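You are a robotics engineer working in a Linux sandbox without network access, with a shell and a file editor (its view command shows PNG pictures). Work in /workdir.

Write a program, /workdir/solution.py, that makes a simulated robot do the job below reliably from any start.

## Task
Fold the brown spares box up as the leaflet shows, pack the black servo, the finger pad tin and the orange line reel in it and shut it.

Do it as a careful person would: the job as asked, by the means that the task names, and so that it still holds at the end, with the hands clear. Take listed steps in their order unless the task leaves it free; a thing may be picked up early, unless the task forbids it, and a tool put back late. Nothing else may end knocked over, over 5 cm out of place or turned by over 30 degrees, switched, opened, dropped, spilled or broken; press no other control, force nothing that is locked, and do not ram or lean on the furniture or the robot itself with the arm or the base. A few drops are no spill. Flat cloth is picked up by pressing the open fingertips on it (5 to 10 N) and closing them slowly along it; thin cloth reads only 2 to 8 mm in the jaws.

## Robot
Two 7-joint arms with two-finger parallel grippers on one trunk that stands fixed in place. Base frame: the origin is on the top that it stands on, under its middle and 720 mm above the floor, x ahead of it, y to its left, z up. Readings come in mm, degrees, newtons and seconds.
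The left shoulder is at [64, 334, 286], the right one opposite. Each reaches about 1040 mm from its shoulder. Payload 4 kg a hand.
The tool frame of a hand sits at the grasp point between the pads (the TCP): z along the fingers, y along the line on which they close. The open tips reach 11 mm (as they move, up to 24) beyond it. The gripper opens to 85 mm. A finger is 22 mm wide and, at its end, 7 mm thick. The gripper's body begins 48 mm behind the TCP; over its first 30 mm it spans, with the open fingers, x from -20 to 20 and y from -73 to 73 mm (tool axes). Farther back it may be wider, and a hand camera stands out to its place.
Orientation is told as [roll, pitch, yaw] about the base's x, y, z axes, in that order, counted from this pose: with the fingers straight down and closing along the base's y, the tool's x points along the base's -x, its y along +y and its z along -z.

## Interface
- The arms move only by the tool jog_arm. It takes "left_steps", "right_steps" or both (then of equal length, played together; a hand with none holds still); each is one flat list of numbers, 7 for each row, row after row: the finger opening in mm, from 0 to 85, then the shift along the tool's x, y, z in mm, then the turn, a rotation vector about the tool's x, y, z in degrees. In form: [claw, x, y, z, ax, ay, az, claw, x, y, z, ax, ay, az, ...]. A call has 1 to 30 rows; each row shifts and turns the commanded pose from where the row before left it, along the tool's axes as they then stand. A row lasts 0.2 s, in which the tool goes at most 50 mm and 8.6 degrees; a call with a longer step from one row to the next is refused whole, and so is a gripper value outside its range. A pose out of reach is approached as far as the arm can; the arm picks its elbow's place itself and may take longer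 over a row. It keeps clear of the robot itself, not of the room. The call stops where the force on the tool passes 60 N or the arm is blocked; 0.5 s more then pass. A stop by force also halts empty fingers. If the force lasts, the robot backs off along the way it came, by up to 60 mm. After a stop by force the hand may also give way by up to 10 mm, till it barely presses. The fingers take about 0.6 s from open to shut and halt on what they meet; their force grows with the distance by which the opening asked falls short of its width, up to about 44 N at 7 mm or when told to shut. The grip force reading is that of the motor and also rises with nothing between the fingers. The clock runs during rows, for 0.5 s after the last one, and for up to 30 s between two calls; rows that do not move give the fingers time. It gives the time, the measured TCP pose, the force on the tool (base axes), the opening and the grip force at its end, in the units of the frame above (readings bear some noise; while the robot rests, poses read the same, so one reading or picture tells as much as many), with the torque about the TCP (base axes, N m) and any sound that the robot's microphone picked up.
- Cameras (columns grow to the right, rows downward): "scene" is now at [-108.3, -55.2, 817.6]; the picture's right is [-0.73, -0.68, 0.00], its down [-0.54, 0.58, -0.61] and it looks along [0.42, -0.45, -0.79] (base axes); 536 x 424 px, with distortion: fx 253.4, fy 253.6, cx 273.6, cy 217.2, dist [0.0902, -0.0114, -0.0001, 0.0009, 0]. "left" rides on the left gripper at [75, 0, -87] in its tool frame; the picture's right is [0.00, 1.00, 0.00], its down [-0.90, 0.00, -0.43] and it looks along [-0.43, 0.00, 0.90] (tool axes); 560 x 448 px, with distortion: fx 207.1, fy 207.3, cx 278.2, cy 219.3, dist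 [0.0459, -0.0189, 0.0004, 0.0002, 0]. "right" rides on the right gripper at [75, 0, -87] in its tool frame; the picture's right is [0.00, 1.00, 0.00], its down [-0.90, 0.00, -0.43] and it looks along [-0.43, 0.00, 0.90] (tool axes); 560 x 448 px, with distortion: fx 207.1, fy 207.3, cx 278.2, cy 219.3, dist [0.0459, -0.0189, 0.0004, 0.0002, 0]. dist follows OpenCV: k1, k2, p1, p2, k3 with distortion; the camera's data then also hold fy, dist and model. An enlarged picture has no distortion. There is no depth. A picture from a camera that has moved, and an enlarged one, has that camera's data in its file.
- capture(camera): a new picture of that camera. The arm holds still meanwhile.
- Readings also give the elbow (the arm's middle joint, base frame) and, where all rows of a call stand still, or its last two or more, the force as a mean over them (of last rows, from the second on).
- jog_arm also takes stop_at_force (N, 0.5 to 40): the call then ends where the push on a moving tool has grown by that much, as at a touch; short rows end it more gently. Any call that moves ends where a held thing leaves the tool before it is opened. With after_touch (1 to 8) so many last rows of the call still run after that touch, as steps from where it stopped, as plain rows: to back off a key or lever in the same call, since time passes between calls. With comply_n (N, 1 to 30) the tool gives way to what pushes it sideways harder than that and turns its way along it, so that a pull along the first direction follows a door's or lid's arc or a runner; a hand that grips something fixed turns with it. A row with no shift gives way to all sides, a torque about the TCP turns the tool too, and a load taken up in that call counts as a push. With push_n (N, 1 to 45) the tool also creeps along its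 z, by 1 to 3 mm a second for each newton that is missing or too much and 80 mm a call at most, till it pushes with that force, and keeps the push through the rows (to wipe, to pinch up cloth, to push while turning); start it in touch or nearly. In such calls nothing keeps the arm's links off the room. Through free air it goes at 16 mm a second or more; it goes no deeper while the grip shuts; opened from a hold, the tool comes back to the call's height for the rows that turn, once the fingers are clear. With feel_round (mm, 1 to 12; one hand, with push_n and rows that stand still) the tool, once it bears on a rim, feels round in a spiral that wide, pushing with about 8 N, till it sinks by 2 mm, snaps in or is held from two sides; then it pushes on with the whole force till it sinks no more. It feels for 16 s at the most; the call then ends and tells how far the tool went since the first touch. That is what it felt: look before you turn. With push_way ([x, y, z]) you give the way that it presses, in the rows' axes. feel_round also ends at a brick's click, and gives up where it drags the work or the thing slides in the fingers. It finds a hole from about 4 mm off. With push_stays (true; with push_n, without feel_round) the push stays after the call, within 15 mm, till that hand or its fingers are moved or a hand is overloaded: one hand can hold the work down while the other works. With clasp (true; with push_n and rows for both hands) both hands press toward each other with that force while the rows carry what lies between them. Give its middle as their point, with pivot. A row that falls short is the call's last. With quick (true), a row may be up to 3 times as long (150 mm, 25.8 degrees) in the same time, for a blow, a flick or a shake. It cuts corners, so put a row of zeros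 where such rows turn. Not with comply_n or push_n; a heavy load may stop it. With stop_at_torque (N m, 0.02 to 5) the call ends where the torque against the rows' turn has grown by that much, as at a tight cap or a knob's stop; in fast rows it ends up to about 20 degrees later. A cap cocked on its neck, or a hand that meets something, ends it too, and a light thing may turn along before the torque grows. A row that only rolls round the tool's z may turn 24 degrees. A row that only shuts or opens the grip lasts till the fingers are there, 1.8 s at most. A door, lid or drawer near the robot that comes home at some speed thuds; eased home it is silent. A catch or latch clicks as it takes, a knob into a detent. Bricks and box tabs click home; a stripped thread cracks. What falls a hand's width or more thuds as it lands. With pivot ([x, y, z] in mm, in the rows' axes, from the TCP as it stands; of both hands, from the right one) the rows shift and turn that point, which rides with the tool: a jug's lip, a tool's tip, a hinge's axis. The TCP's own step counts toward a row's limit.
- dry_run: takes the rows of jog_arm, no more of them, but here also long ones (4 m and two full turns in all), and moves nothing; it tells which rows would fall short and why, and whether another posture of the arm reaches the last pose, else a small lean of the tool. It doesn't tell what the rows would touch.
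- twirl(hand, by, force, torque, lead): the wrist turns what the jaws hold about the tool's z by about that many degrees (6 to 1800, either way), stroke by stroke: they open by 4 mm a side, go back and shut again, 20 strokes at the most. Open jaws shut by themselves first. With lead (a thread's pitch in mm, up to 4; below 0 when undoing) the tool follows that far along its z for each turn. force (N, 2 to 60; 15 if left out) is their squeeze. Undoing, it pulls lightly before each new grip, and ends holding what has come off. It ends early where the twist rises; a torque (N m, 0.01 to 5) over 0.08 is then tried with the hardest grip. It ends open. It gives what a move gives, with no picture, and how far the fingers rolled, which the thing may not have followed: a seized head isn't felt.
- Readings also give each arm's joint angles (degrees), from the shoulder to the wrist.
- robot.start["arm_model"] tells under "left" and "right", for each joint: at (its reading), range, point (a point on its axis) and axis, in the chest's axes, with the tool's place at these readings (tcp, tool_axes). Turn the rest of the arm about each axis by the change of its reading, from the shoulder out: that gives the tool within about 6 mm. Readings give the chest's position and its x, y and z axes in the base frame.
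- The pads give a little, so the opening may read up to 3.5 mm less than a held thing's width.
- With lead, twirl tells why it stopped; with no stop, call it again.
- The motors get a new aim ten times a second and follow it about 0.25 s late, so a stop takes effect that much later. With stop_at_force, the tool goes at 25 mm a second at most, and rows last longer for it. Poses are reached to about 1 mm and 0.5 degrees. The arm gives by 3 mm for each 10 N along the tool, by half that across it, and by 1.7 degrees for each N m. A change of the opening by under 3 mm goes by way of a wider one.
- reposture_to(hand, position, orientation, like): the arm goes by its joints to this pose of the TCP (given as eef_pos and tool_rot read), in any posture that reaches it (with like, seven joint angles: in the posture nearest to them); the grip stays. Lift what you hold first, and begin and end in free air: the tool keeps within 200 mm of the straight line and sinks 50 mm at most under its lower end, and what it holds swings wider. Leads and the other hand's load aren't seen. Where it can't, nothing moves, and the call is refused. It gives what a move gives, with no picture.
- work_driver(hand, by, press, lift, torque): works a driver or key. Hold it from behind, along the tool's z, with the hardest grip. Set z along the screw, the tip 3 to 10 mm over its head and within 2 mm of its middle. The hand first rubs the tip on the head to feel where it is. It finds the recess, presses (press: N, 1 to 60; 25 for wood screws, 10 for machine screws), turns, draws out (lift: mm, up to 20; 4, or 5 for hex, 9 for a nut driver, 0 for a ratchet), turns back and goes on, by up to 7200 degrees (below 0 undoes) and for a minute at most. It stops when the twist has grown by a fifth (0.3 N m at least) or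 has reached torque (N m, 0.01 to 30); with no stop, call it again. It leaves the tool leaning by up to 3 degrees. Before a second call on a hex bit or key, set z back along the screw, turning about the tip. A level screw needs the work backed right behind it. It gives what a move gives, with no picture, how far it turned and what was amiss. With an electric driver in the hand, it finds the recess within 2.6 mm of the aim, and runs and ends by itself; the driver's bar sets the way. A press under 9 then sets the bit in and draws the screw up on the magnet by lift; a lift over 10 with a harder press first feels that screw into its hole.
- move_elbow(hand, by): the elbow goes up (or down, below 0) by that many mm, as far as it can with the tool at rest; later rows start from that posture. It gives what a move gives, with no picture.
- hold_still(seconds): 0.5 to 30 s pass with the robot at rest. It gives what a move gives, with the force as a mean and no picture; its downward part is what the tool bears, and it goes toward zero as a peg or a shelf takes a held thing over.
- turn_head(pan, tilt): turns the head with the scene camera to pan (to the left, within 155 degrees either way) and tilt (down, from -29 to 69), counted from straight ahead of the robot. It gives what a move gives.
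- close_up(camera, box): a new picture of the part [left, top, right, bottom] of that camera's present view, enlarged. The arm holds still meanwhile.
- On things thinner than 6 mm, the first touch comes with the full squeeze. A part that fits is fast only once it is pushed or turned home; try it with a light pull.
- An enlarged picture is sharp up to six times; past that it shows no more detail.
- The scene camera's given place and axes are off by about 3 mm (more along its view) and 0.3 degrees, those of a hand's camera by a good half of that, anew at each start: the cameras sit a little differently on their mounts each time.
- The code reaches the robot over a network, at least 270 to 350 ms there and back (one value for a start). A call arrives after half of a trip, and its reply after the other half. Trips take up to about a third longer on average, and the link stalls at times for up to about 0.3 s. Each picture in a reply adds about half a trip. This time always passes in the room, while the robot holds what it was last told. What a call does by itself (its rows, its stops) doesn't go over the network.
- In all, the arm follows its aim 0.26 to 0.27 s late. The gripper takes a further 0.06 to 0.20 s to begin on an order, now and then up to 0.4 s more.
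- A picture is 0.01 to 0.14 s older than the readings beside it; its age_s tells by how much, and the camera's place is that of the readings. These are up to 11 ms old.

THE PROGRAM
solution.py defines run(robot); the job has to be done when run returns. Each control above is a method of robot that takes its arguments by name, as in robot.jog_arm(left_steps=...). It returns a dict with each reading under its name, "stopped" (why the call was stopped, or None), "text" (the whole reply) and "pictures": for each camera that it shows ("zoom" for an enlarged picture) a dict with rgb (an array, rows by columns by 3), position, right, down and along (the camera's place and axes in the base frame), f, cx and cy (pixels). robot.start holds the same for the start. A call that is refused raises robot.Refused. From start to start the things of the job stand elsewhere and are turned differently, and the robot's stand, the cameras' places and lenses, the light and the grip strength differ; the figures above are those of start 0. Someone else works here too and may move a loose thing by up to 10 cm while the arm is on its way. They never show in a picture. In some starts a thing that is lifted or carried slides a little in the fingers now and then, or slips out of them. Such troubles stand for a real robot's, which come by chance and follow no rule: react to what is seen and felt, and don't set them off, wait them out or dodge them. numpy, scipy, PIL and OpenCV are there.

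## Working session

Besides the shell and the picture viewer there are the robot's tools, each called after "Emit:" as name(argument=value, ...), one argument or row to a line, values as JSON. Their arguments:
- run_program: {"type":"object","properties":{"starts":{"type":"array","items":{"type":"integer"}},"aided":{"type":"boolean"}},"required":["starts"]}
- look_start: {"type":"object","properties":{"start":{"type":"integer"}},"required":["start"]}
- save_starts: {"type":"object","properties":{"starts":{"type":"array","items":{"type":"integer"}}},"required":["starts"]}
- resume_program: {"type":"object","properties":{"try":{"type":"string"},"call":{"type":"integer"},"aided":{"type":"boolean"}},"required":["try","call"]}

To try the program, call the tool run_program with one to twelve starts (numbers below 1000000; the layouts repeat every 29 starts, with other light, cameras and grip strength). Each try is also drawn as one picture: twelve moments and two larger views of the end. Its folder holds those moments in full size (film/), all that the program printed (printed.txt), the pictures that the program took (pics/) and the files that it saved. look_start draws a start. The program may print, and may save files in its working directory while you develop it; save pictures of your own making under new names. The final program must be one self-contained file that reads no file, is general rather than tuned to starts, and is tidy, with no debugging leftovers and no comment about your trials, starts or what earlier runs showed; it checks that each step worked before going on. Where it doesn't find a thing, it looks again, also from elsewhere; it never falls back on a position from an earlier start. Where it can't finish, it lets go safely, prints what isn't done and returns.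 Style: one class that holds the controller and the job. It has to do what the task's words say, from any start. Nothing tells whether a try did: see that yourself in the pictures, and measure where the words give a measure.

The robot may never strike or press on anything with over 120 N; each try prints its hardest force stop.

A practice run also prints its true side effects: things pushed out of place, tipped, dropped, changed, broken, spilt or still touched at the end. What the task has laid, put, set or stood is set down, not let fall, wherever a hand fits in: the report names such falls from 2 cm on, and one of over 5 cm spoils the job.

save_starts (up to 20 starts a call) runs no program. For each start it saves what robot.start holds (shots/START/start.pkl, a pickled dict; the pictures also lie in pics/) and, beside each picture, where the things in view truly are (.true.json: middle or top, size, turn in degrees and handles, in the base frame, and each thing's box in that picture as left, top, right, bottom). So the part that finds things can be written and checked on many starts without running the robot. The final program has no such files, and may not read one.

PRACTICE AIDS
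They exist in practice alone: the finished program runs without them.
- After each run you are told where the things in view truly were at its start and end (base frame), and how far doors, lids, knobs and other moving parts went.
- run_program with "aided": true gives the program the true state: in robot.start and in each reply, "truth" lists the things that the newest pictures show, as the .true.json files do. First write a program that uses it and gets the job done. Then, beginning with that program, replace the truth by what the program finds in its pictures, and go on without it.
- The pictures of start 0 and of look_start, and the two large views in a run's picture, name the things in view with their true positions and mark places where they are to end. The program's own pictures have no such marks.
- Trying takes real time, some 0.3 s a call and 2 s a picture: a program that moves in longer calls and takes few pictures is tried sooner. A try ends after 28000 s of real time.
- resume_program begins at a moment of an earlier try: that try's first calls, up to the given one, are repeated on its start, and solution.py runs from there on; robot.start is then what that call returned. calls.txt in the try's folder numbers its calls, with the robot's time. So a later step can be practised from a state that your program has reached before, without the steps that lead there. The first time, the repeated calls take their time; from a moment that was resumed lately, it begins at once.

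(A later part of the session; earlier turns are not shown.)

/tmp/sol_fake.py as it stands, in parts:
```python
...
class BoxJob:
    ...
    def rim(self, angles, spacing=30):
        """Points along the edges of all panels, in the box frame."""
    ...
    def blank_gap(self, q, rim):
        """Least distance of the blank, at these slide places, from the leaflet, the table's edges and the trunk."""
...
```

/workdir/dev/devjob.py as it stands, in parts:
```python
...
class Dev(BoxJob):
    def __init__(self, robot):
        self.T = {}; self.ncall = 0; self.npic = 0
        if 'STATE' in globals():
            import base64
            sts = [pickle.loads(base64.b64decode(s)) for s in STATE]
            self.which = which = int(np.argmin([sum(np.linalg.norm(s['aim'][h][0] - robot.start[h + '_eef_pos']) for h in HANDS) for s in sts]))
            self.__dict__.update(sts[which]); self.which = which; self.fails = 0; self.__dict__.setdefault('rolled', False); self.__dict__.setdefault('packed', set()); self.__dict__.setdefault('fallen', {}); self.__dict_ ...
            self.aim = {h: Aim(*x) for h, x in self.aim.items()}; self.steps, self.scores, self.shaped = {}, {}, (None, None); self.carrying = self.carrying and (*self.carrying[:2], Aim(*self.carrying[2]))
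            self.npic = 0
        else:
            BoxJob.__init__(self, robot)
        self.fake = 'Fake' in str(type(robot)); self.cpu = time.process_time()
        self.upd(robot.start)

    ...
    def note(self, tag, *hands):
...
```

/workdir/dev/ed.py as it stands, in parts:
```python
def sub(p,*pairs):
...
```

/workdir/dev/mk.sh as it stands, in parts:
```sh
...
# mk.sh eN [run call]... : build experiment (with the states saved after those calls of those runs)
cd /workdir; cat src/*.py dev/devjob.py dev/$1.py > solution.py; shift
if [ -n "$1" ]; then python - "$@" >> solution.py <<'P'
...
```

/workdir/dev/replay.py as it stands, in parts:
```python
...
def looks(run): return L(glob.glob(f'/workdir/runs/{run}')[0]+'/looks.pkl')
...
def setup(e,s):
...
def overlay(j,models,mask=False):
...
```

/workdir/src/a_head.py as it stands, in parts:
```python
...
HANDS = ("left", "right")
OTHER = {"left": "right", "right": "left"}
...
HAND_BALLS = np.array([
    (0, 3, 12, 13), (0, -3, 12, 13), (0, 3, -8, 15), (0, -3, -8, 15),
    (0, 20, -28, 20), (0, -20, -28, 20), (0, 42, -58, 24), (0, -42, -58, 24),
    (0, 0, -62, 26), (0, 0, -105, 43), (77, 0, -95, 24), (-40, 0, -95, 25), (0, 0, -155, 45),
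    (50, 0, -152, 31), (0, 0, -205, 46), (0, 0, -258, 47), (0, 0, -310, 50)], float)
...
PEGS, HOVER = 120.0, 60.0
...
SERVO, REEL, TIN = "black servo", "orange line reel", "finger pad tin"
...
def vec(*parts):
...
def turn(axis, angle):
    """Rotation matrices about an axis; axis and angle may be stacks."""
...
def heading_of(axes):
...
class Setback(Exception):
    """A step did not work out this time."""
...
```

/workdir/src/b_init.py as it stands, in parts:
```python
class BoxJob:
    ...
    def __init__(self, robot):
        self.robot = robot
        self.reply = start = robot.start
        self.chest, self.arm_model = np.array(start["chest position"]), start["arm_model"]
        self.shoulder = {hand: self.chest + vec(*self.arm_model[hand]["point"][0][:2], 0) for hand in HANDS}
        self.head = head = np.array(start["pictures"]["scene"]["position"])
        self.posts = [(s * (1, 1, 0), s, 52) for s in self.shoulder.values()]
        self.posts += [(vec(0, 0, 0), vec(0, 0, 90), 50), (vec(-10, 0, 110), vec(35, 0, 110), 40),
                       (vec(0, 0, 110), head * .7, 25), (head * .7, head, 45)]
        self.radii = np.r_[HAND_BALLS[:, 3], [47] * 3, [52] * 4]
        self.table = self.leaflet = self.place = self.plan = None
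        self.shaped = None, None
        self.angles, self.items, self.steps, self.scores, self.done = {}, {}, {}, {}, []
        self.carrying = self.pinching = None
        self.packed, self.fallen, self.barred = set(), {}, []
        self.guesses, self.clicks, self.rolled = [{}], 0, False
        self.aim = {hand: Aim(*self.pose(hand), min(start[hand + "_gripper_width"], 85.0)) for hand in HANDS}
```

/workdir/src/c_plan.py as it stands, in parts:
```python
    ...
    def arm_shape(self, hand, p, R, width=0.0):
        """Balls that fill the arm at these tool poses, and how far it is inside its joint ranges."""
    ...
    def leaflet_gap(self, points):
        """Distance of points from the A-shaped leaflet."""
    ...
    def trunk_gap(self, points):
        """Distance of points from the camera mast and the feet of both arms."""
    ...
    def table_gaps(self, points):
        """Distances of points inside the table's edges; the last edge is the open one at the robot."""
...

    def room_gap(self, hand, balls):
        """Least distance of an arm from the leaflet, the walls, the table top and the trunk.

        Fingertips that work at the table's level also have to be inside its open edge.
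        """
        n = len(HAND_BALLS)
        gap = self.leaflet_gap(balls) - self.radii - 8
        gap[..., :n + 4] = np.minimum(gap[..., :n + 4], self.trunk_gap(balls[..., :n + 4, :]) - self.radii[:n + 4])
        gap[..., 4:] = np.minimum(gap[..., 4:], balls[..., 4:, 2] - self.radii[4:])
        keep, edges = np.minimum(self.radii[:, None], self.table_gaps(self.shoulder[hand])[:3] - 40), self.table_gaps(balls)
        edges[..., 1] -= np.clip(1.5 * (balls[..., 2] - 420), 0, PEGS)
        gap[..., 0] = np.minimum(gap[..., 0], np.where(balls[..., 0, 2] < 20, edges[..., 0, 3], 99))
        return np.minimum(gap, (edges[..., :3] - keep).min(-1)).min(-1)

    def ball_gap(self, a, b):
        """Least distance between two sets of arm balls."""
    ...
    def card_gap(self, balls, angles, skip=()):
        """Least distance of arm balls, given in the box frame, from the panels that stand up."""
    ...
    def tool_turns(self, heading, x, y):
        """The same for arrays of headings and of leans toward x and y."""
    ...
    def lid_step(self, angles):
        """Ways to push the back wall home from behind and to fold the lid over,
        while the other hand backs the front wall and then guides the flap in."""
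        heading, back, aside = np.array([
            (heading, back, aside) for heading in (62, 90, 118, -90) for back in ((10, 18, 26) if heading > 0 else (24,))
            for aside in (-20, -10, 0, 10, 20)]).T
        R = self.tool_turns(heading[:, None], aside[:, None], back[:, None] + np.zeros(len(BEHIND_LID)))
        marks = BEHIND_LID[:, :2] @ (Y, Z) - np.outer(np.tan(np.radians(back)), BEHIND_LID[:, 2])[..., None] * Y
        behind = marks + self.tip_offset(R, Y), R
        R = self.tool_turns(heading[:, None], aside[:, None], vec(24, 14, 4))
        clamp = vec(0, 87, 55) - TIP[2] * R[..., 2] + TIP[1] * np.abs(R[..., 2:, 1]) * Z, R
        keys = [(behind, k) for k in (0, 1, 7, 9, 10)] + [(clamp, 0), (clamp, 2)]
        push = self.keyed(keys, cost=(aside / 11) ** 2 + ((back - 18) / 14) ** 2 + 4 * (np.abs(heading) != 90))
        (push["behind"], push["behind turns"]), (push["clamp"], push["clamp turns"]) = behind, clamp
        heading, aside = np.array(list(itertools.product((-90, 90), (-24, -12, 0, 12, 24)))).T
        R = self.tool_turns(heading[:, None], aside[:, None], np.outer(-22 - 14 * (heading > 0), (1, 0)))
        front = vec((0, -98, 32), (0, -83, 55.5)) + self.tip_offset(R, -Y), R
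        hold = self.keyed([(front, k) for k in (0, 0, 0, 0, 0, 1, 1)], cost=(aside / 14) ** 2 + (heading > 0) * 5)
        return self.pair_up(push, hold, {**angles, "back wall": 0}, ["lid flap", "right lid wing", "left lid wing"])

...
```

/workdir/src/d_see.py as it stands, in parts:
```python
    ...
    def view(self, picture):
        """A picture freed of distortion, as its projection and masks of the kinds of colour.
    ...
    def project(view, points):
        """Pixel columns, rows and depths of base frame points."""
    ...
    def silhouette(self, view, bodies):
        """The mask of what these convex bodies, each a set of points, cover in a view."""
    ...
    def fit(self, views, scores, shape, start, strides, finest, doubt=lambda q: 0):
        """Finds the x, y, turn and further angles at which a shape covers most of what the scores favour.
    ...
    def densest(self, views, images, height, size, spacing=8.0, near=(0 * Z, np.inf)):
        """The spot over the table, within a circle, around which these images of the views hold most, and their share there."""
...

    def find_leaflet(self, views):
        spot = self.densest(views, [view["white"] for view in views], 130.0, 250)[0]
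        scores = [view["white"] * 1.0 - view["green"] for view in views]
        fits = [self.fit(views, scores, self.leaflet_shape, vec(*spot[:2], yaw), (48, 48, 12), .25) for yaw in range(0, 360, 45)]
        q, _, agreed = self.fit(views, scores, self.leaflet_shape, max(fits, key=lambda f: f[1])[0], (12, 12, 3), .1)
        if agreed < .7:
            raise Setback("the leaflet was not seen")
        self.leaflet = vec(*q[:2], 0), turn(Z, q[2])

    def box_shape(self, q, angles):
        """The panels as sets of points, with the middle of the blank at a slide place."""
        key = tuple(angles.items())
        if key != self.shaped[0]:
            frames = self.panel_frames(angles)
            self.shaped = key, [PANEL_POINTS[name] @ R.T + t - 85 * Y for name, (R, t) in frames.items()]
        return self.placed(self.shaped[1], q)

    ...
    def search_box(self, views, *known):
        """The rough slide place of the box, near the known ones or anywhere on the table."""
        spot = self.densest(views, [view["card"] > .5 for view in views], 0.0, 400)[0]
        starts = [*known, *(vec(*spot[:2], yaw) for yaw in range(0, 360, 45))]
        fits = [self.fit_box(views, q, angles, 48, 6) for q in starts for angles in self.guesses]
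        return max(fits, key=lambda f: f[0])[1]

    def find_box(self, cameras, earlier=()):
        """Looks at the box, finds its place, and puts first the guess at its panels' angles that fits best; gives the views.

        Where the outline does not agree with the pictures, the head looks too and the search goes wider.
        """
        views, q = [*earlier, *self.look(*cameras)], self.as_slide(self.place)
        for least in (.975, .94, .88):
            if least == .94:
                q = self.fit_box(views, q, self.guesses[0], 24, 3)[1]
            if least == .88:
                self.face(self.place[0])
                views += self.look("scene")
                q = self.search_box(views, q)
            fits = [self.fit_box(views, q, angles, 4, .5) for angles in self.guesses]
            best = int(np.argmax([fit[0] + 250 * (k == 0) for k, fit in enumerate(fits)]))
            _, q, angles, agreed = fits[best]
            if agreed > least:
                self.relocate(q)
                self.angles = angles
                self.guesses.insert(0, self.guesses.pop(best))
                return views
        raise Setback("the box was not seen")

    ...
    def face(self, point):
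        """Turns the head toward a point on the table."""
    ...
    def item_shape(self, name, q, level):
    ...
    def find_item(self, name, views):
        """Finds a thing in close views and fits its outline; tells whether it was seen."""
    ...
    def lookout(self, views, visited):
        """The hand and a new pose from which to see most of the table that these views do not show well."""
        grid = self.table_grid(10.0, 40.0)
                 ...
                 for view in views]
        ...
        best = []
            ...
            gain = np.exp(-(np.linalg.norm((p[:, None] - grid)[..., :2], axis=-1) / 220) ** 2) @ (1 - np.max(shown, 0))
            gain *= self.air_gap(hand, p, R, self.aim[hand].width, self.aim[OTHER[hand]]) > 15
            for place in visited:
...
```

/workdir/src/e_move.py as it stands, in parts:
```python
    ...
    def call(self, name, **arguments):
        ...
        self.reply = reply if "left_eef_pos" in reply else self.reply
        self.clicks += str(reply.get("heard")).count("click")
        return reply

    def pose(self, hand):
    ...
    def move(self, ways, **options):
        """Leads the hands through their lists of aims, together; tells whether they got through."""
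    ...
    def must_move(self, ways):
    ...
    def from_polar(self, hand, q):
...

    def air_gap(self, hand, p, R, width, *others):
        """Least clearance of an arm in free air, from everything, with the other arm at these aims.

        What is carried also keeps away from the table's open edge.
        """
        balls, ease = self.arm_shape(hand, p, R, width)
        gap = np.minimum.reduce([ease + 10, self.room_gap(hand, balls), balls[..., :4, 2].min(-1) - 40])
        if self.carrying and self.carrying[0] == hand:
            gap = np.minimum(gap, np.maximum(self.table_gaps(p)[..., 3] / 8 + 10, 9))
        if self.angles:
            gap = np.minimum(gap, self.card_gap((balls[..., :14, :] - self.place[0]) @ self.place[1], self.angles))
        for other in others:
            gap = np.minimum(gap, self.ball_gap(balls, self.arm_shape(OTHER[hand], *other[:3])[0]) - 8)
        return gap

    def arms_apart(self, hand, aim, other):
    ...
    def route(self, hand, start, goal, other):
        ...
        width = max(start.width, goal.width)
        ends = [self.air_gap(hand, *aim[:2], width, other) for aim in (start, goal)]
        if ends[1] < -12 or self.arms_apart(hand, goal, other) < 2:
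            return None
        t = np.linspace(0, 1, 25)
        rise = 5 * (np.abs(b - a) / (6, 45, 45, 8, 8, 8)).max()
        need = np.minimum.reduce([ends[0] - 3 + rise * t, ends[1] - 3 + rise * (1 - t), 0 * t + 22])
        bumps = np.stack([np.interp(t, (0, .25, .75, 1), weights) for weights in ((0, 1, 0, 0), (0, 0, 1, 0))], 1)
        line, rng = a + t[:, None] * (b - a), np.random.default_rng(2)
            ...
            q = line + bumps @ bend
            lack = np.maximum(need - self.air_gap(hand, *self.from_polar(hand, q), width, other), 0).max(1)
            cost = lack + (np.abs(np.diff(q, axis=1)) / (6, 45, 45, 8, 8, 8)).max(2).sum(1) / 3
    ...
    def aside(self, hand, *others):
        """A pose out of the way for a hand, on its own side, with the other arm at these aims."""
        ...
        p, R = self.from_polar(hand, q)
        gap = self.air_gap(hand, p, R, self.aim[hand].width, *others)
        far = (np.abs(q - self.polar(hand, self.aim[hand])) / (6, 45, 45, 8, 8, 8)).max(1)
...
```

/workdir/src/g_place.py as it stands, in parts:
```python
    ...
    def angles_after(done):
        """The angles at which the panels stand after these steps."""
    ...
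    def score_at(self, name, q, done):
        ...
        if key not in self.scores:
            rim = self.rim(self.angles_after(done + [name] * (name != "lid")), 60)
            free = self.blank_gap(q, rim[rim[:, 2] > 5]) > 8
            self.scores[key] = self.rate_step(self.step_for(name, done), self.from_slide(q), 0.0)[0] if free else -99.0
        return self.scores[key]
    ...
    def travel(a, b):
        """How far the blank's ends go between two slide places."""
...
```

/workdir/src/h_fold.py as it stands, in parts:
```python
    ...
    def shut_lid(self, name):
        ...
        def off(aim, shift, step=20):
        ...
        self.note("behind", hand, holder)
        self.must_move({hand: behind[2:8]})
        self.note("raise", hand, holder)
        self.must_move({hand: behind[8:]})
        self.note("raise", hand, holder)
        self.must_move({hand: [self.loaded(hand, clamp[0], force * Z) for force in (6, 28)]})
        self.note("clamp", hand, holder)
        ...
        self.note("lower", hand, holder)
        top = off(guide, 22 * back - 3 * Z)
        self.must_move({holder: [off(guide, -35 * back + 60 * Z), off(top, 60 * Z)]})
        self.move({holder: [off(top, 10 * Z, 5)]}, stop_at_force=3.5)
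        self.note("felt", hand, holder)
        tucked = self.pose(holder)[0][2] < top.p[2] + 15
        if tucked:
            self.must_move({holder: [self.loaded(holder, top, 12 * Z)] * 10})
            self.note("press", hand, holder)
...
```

```bash
cd /workdir; python - <<'E'
import sys; sys.path.insert(0,'dev')
from ed import sub
sub('src/e_move.py','''    def air_gap(self, hand, p, R, width, *others):
        """Least clearance of an arm in free air, from everything, with the other arm at these aims.

        What is carried also keeps away from the table's open edge.
        """
        balls, ease = self.arm_shape(hand, p, R, width)
        gap = np.minimum.reduce([ease + 10, self.room_gap(hand, balls), balls[..., :4, 2].min(-1) - 40])
        if self.carrying and self.carrying[0] == hand:
            gap = np.minimum(gap, np.maximum(self.table_gaps(p)[..., 3] / 8 + 10, 9))
        if self.angles:
            gap = np.minimum(gap, self.card_gap((balls[..., :14, :] - self.place[0]) @ self.place[1], self.angles))
        for other in others:
            gap = np.minimum(gap, self.ball_gap(balls, self.arm_shape(OTHER[hand], *other[:3])[0]) - 8)
        return gap
''','''    def air_gaps(self, hand, p, R, width, *others):
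        """The clearances of an arm in free air, one for each kind of obstacle, with the other arm at these aims.

        What is carried also keeps away from the table's open edge.
        """
        balls, ease = self.arm_shape(hand, p, R, width)
        gaps = [ease + 10, *self.room_gaps(hand, balls), balls[..., :4, 2].min(-1) - 40]
        if self.carrying and self.carrying[0] == hand:
            gaps.append(np.maximum(self.table_gaps(p)[..., 3] / 8 + 10, 9))
        if self.angles:
            gaps.append(self.card_gap((balls[..., :14, :] - self.place[0]) @ self.place[1], self.angles))
        gaps += [self.ball_gap(balls, self.arm_shape(OTHER[hand], *other[:3])[0]) - 8 for other in others]
        return np.stack(gaps, -1)
''','''        ends = [self.air_gap(hand, *aim[:2], width, other) for aim in (start, goal)]
        if ends[1] < -12 or''','''        ends = [self.air_gaps(hand, *aim[:2], width, other) for aim in (start, goal)]
        if ends[1].min() < -12 or''',
'''        rise = 5 * (np.abs(b - a) / (6, 45, 45, 8, 8, 8)).max()
        need = np.minimum.reduce([ends[0] - 3 + rise * t, ends[1] - 3 + rise * (1 - t), 0 * t + 22])
''','''        rise = 5 * (np.abs(b - a) / (6, 45, 45, 8, 8, 8)).max() * t[:, None]
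        need = np.minimum(np.minimum(ends[0] + rise, ends[1] + rise[::-1]) - 3, np.minimum(ends[0].min() + rise, ends[1].min() + rise[::-1]).clip(9, 22))
''','''need - self.air_gap(hand, *self.from_polar(hand, q), width, other), 0).max(1)''','''need - self.air_gaps(hand, *self.from_polar(hand, q), width, other), 0).max((1, 2))''',
'gap = self.air_gap(hand, p, R, self.aim[hand].width, *others)','gap = self.air_gaps(hand, p, R, self.aim[hand].width, *others).min(-1)')
sub('src/d_see.py','self.air_gap(hand, p, R, self.aim[hand].width, self.aim[OTHER[hand]]) > 15','self.air_gaps(hand, p, R, self.aim[hand].width, self.aim[OTHER[hand]]).min(-1) > 15',
'''    def find_leaflet(self, views):
        spot = self.densest(views, [view["white"] for view in views], 130.0, 250)[0]
        scores = [view["white"] * 1.0 - view["green"] for view in views]
        fits = [self.fit(views, scores, self.leaflet_shape, vec(*spot[:2], yaw), (48, 48, 12), .25) for yaw in range(0, 360, 45)]
        q, _, agreed = self.fit(views, scores, self.leaflet_shape, max(fits, key=lambda f: f[1])[0], (12, 12, 3), .1)
        if agreed < .7:
            raise Setback("the leaflet was not seen")
        self.leaflet = vec(*q[:2], 0), turn(Z, q[2])
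''','''    def find_leaflet(self, views):
        """Finds the leaflet anywhere, or sees whether it has been pushed off its known place."""
        scores = [view["white"] * 1.0 - view["green"] for view in views]
        if self.leaflet:
            q = known = vec(*self.leaflet[0][:2], heading_of(self.leaflet[1]))
        else:
            spot, known = self.densest(views, [view["white"] for view in views], 130.0, 250)[0], None
            fits = [self.fit(views, scores, self.leaflet_shape, vec(*spot[:2], yaw), (48, 48, 12), .25) for yaw in range(0, 360, 45)]
            q = max(fits, key=lambda f: f[1])[0]
        q, _, agreed = self.fit(views, scores, self.leaflet_shape, q, (12, 12, 3), .1,
                                lambda q: 0 if known is None else 3 * self.travel(known, q))
        if agreed > .7:
            self.leaflet = vec(*q[:2], 0), turn(Z, q[2])
        elif known is None:
            raise Setback("the leaflet was not seen")
''','''        starts = [*known, *(vec(*spot[:2], yaw) for yaw in range(0, 360, 45))]
''','''        yaws = known[0][2] + vec(-45, 0, 45) if known else range(0, 360, 45)
        starts = [*known, *(vec(*spot[:2], yaw) for yaw in yaws)]
''')
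sub('src/i_job.py','''        else:
            self.face(self.place[0])
            self.find_box(("scene", *HANDS))
''','''        else:
            if self.bumped:
                self.face(self.leaflet[0])
                self.find_leaflet([self.view(self.call("capture", camera="scene")["pictures"]["scene"])])
                self.bumped, self.plan, self.scores = False, None, {}
            self.face(self.place[0])
            self.find_box(("scene", *HANDS))
''')
sub('src/e_move.py','''        self.clicks += str(reply.get("heard")).count("click")
''','''        self.clicks += str(reply.get("heard")).count("click")
        self.bumped |= "passed its limit" in str(reply.get("stopped"))
''')
sub('src/b_init.py','self.guesses, self.clicks, self.rolled = [{}], 0, False','self.guesses, self.clicks = [{}], 0\n        self.rolled = self.bumped = False')
sub('src/c_plan.py','''    def room_gap(self, hand, balls):
        """Least distance of an arm from the leaflet, the walls, the table top and the trunk.

        Fingertips that work at the table's level also have to be inside its open edge.
        """
        n = len(HAND_BALLS)
        gap = self.leaflet_gap(balls) - self.radii - 8
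        gap[..., :n + 4] = np.minimum(gap[..., :n + 4], self.trunk_gap(balls[..., :n + 4, :]) - self.radii[:n + 4])
        gap[..., 4:] = np.minimum(gap[..., 4:], balls[..., 4:, 2] - self.radii[4:])
        keep, edges = np.minimum(self.radii[:, None], self.table_gaps(self.shoulder[hand])[:3] - 40), self.table_gaps(balls)
        edges[..., 1] -= np.clip(1.5 * (balls[..., 2] - 420), 0, PEGS)
        gap[..., 0] = np.minimum(gap[..., 0], np.where(balls[..., 0, 2] < 20, edges[..., 0, 3], 99))
        return np.minimum(gap, (edges[..., :3] - keep).min(-1)).min(-1)
''','''    def room_gaps(self, hand, balls):
        """Least distances of an arm from the leaflet, the trunk, the table top and the walls.

        Fingertips that work at the table's level also have to be inside its open edge.
        """
        n = len(HAND_BALLS) + 4
        keep, edges = np.minimum(self.radii[:, None], self.table_gaps(self.shoulder[hand])[:3] - 40), self.table_gaps(balls)
        edges[..., 1] -= np.clip(1.5 * (balls[..., 2] - 420), 0, PEGS)
        return [(self.leaflet_gap(balls) - self.radii - 8).min(-1), (self.trunk_gap(balls[..., :n, :]) - self.radii[:n]).min(-1),
                np.minimum((balls[..., 4:, 2] - self.radii[4:]).min(-1), np.where(balls[..., 0, 2] < 20, edges[..., 0, 3], 99)),
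                (edges[..., :3] - keep).min((-1, -2))]

    def room_gap(self, hand, balls):
        return np.minimum.reduce(self.room_gaps(hand, balls))
''','''        R = self.tool_turns(heading[:, None], aside[:, None], vec(24, 14, 4))
''','''        slant = aside / np.tan(np.radians(heading))
        R = self.tool_turns(heading[:, None], aside[:, None], vec(19, 11, 3) - slant[:, None])
''','''        while the other hand backs the front wall and then guides the flap in."""
''','''        while the other hand backs the front wall and then guides the flap in.

        The lid takes the slope of the lower edge of the fingertips that clamp it at its hinge.
        """
''')
sub('src/g_place.py','''            rim = self.rim(self.angles_after(done + [name] * (name != "lid")), 60)
            free = self.blank_gap(q, rim[rim[:, 2] > 5]) > 8
''','''            before, after = (self.rim(self.angles_after(steps), 60) for steps in (done, done + [name] * (name != "lid")))
            rising = after[:, 2] > 5
            free = self.blank_gap(q, np.r_[before[rising] + 20 * Z, after[rising]]) > 8
''')
sub('src/h_fold.py','''        self.must_move({hand: behind[2:8]})
        self.note("raise", hand, holder)
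        self.must_move({hand: behind[8:]})
        self.note("raise", hand, holder)
''','''        for way in (behind[2:8], behind[8:]) if self.angles["lid"] < 25 else (behind[-1:],):
            self.must_move({hand: way})
            self.note("raise", hand, holder)
''','''        top = off(guide, 22 * back - 3 * Z)
        self.must_move({holder: [off(guide, -35 * back + 60 * Z), off(top, 60 * Z)]})
        self.move({holder: [off(top, 10 * Z, 5)]}, stop_at_force=3.5)
        self.note("felt", hand, holder)
        tucked = self.pose(holder)[0][2] < top.p[2] + 15
        if tucked:
''','''        top, tucked = off(guide, 22 * back - 3 * Z), self.pose(hand)[0][2] < clamp[-1].p[2]
        self.must_move({holder: [off(guide, -45 * back), off(guide, -45 * back + 60 * Z)]})
        if tucked:
            self.must_move({holder: [off(top, 60 * Z)]})
            self.move({holder: [off(top, 10 * Z, 5)]}, stop_at_force=3.5)
            self.note("felt", hand, holder)
            tucked = self.pose(holder)[0][2] < top.p[2] + 15
        if tucked:
''')
sub('dev/devjob.py',"self.__dict__.setdefault('rolled', False);","self.__dict__.setdefault('rolled', False); self.__dict__.setdefault('bumped', False);")
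E
grep -n "air_gap\b" src/*.py dev/*.py | head; grep -n "clamp = " src/c_plan.py; cat > /tmp/v.py <<'E'
import sys; sys.path.insert(0,'/workdir/dev')
from replay import *
out=[]
for e in looks('065_start1'):
    if e[1]=='item' and e[0] in (255,276,288):
        j=setup(e,1); v=j.views[0]; im=overlay(j,[]); j.find_item(TIN,j.views)
        m=(im*.5+np.stack([60*~v['seen'],70*v['ground'],120*(v['seen']>v['ground'])],-1)).astype(np.uint8)
        for c,col in ((vec(*j.T[TIN]['centre'][:2],0),(255,255,0)),(j.items[TIN][0],(255,0,255))):
            s=j.silhouette(v,j.item_shape(TIN,c,0)); cv2.drawContours(m,cv2.findContours(s,0,1)[0],-1,col,1)
        u,w,_=j.project(v,c); u=int(np.clip(u,80,480)); w=int(max(w,80)); out.append(cv2.resize(m[w-80:w+80,u-80:u+80],(400,400)))
cv2.imwrite('/tmp/o.png',np.hstack(out))
E
python /tmp/v.py
```

```text
243:        clamp = vec(0, 87, 55) - TIP[2] * R[..., 2] + TIP[1] * np.abs(R[..., 2:, 1]) * Z, R
```

View /tmp/o.png

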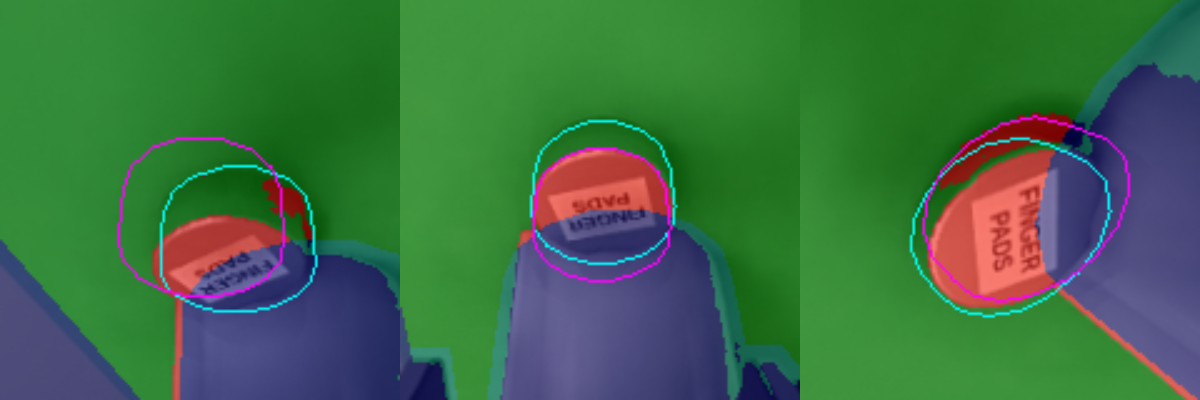

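```bash
cd /workdir; ls; wc -l src/*.py dev/*.py; cat dev/mk.sh; cat dev/e20.py; cat /tmp/allfake.sh
```

```text
__pycache__
dev
old
pics
runs
shots
solution.py
src
start0
   166 src/a_head.py
    22 src/b_init.py
   281 src/c_plan.py
   327 src/d_see.py
   250 src/e_move.py
   169 src/f_carry.py
   144 src/g_drag.py
   118 src/g_place.py
   285 src/h_fold.py
   105 src/i_job.py
    83 dev/base.py
    27 dev/calls.py
   171 dev/devjob.py
    25 dev/e1.py
     6 dev/e10.py
    15 dev/e11.py
    13 dev/e12.py
    26 dev/e13.py
    25 dev/e14.py
    34 dev/e2.py
    11 dev/e20.py
    11 dev/e21.py
    12 dev/e22.py
    23 dev/e23.py
    16 dev/e24.py
    12 dev/e25.py
    18 dev/e26.py
    12 dev/e3.py
    25 dev/e4.py
    28 dev/e5.py
    16 dev/e6.py
    25 dev/e7.py
    16 dev/e8.py
    13 dev/e9.py
    13 dev/e9f.py
     5 dev/ed.py
    33 dev/fake.py
    18 dev/grips.py
    33 dev/kin.py
     8 dev/last.py
    37 dev/maps.py
    13 dev/off.py
    32 dev/ortho.py
    34 dev/replay.py
    11 dev/sheet.py
  2767 total
#!/bin/bash
# mk.sh eN [run call]... : build experiment (with the states saved after those calls of those runs)
cd /workdir; cat src/*.py dev/devjob.py dev/$1.py > solution.py; shift
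if [ -n "$1" ]; then python - "$@" >> solution.py <<'P'
import sys,glob,pickle,base64
out=[]
for run,call in zip(sys.argv[1::2],sys.argv[2::2]):
    f=open(sorted(glob.glob(f'/workdir/runs/{run}*'),key=len)[0]+'/states.pkl','rb')
    while 1:
        n,s=pickle.load(f)
        if n==int(call): break
    out.append(base64.b64encode(pickle.dumps(s)))
print('STATE =',repr(out))
P
fi
python -m py_compile solution.py
MOST_FAILS = 4


def run(robot):
    j = Dev(robot)
    try:
        j.run()
    except Exception:
        print(traceback.format_exc())
    print('END', j.reply['time'], 'cpu', round(time.process_time() - j.cpu), j.done[-1:], j.ang())
    builtins.print('end', j.reply['time'], j.done[-1:], 'setbacks', getattr(j, 'fails', 0))
cd /workdir
SOL=/tmp/sol_fake.py python dev/fake.py "$1" > /tmp/f1.txt 2>&1 &
SOL=/tmp/sol_fake.py python dev/fake.py "$2" > /tmp/f2.txt 2>&1
wait; cat /tmp/f1.txt /tmp/f2.txt | cut -c1-200
```

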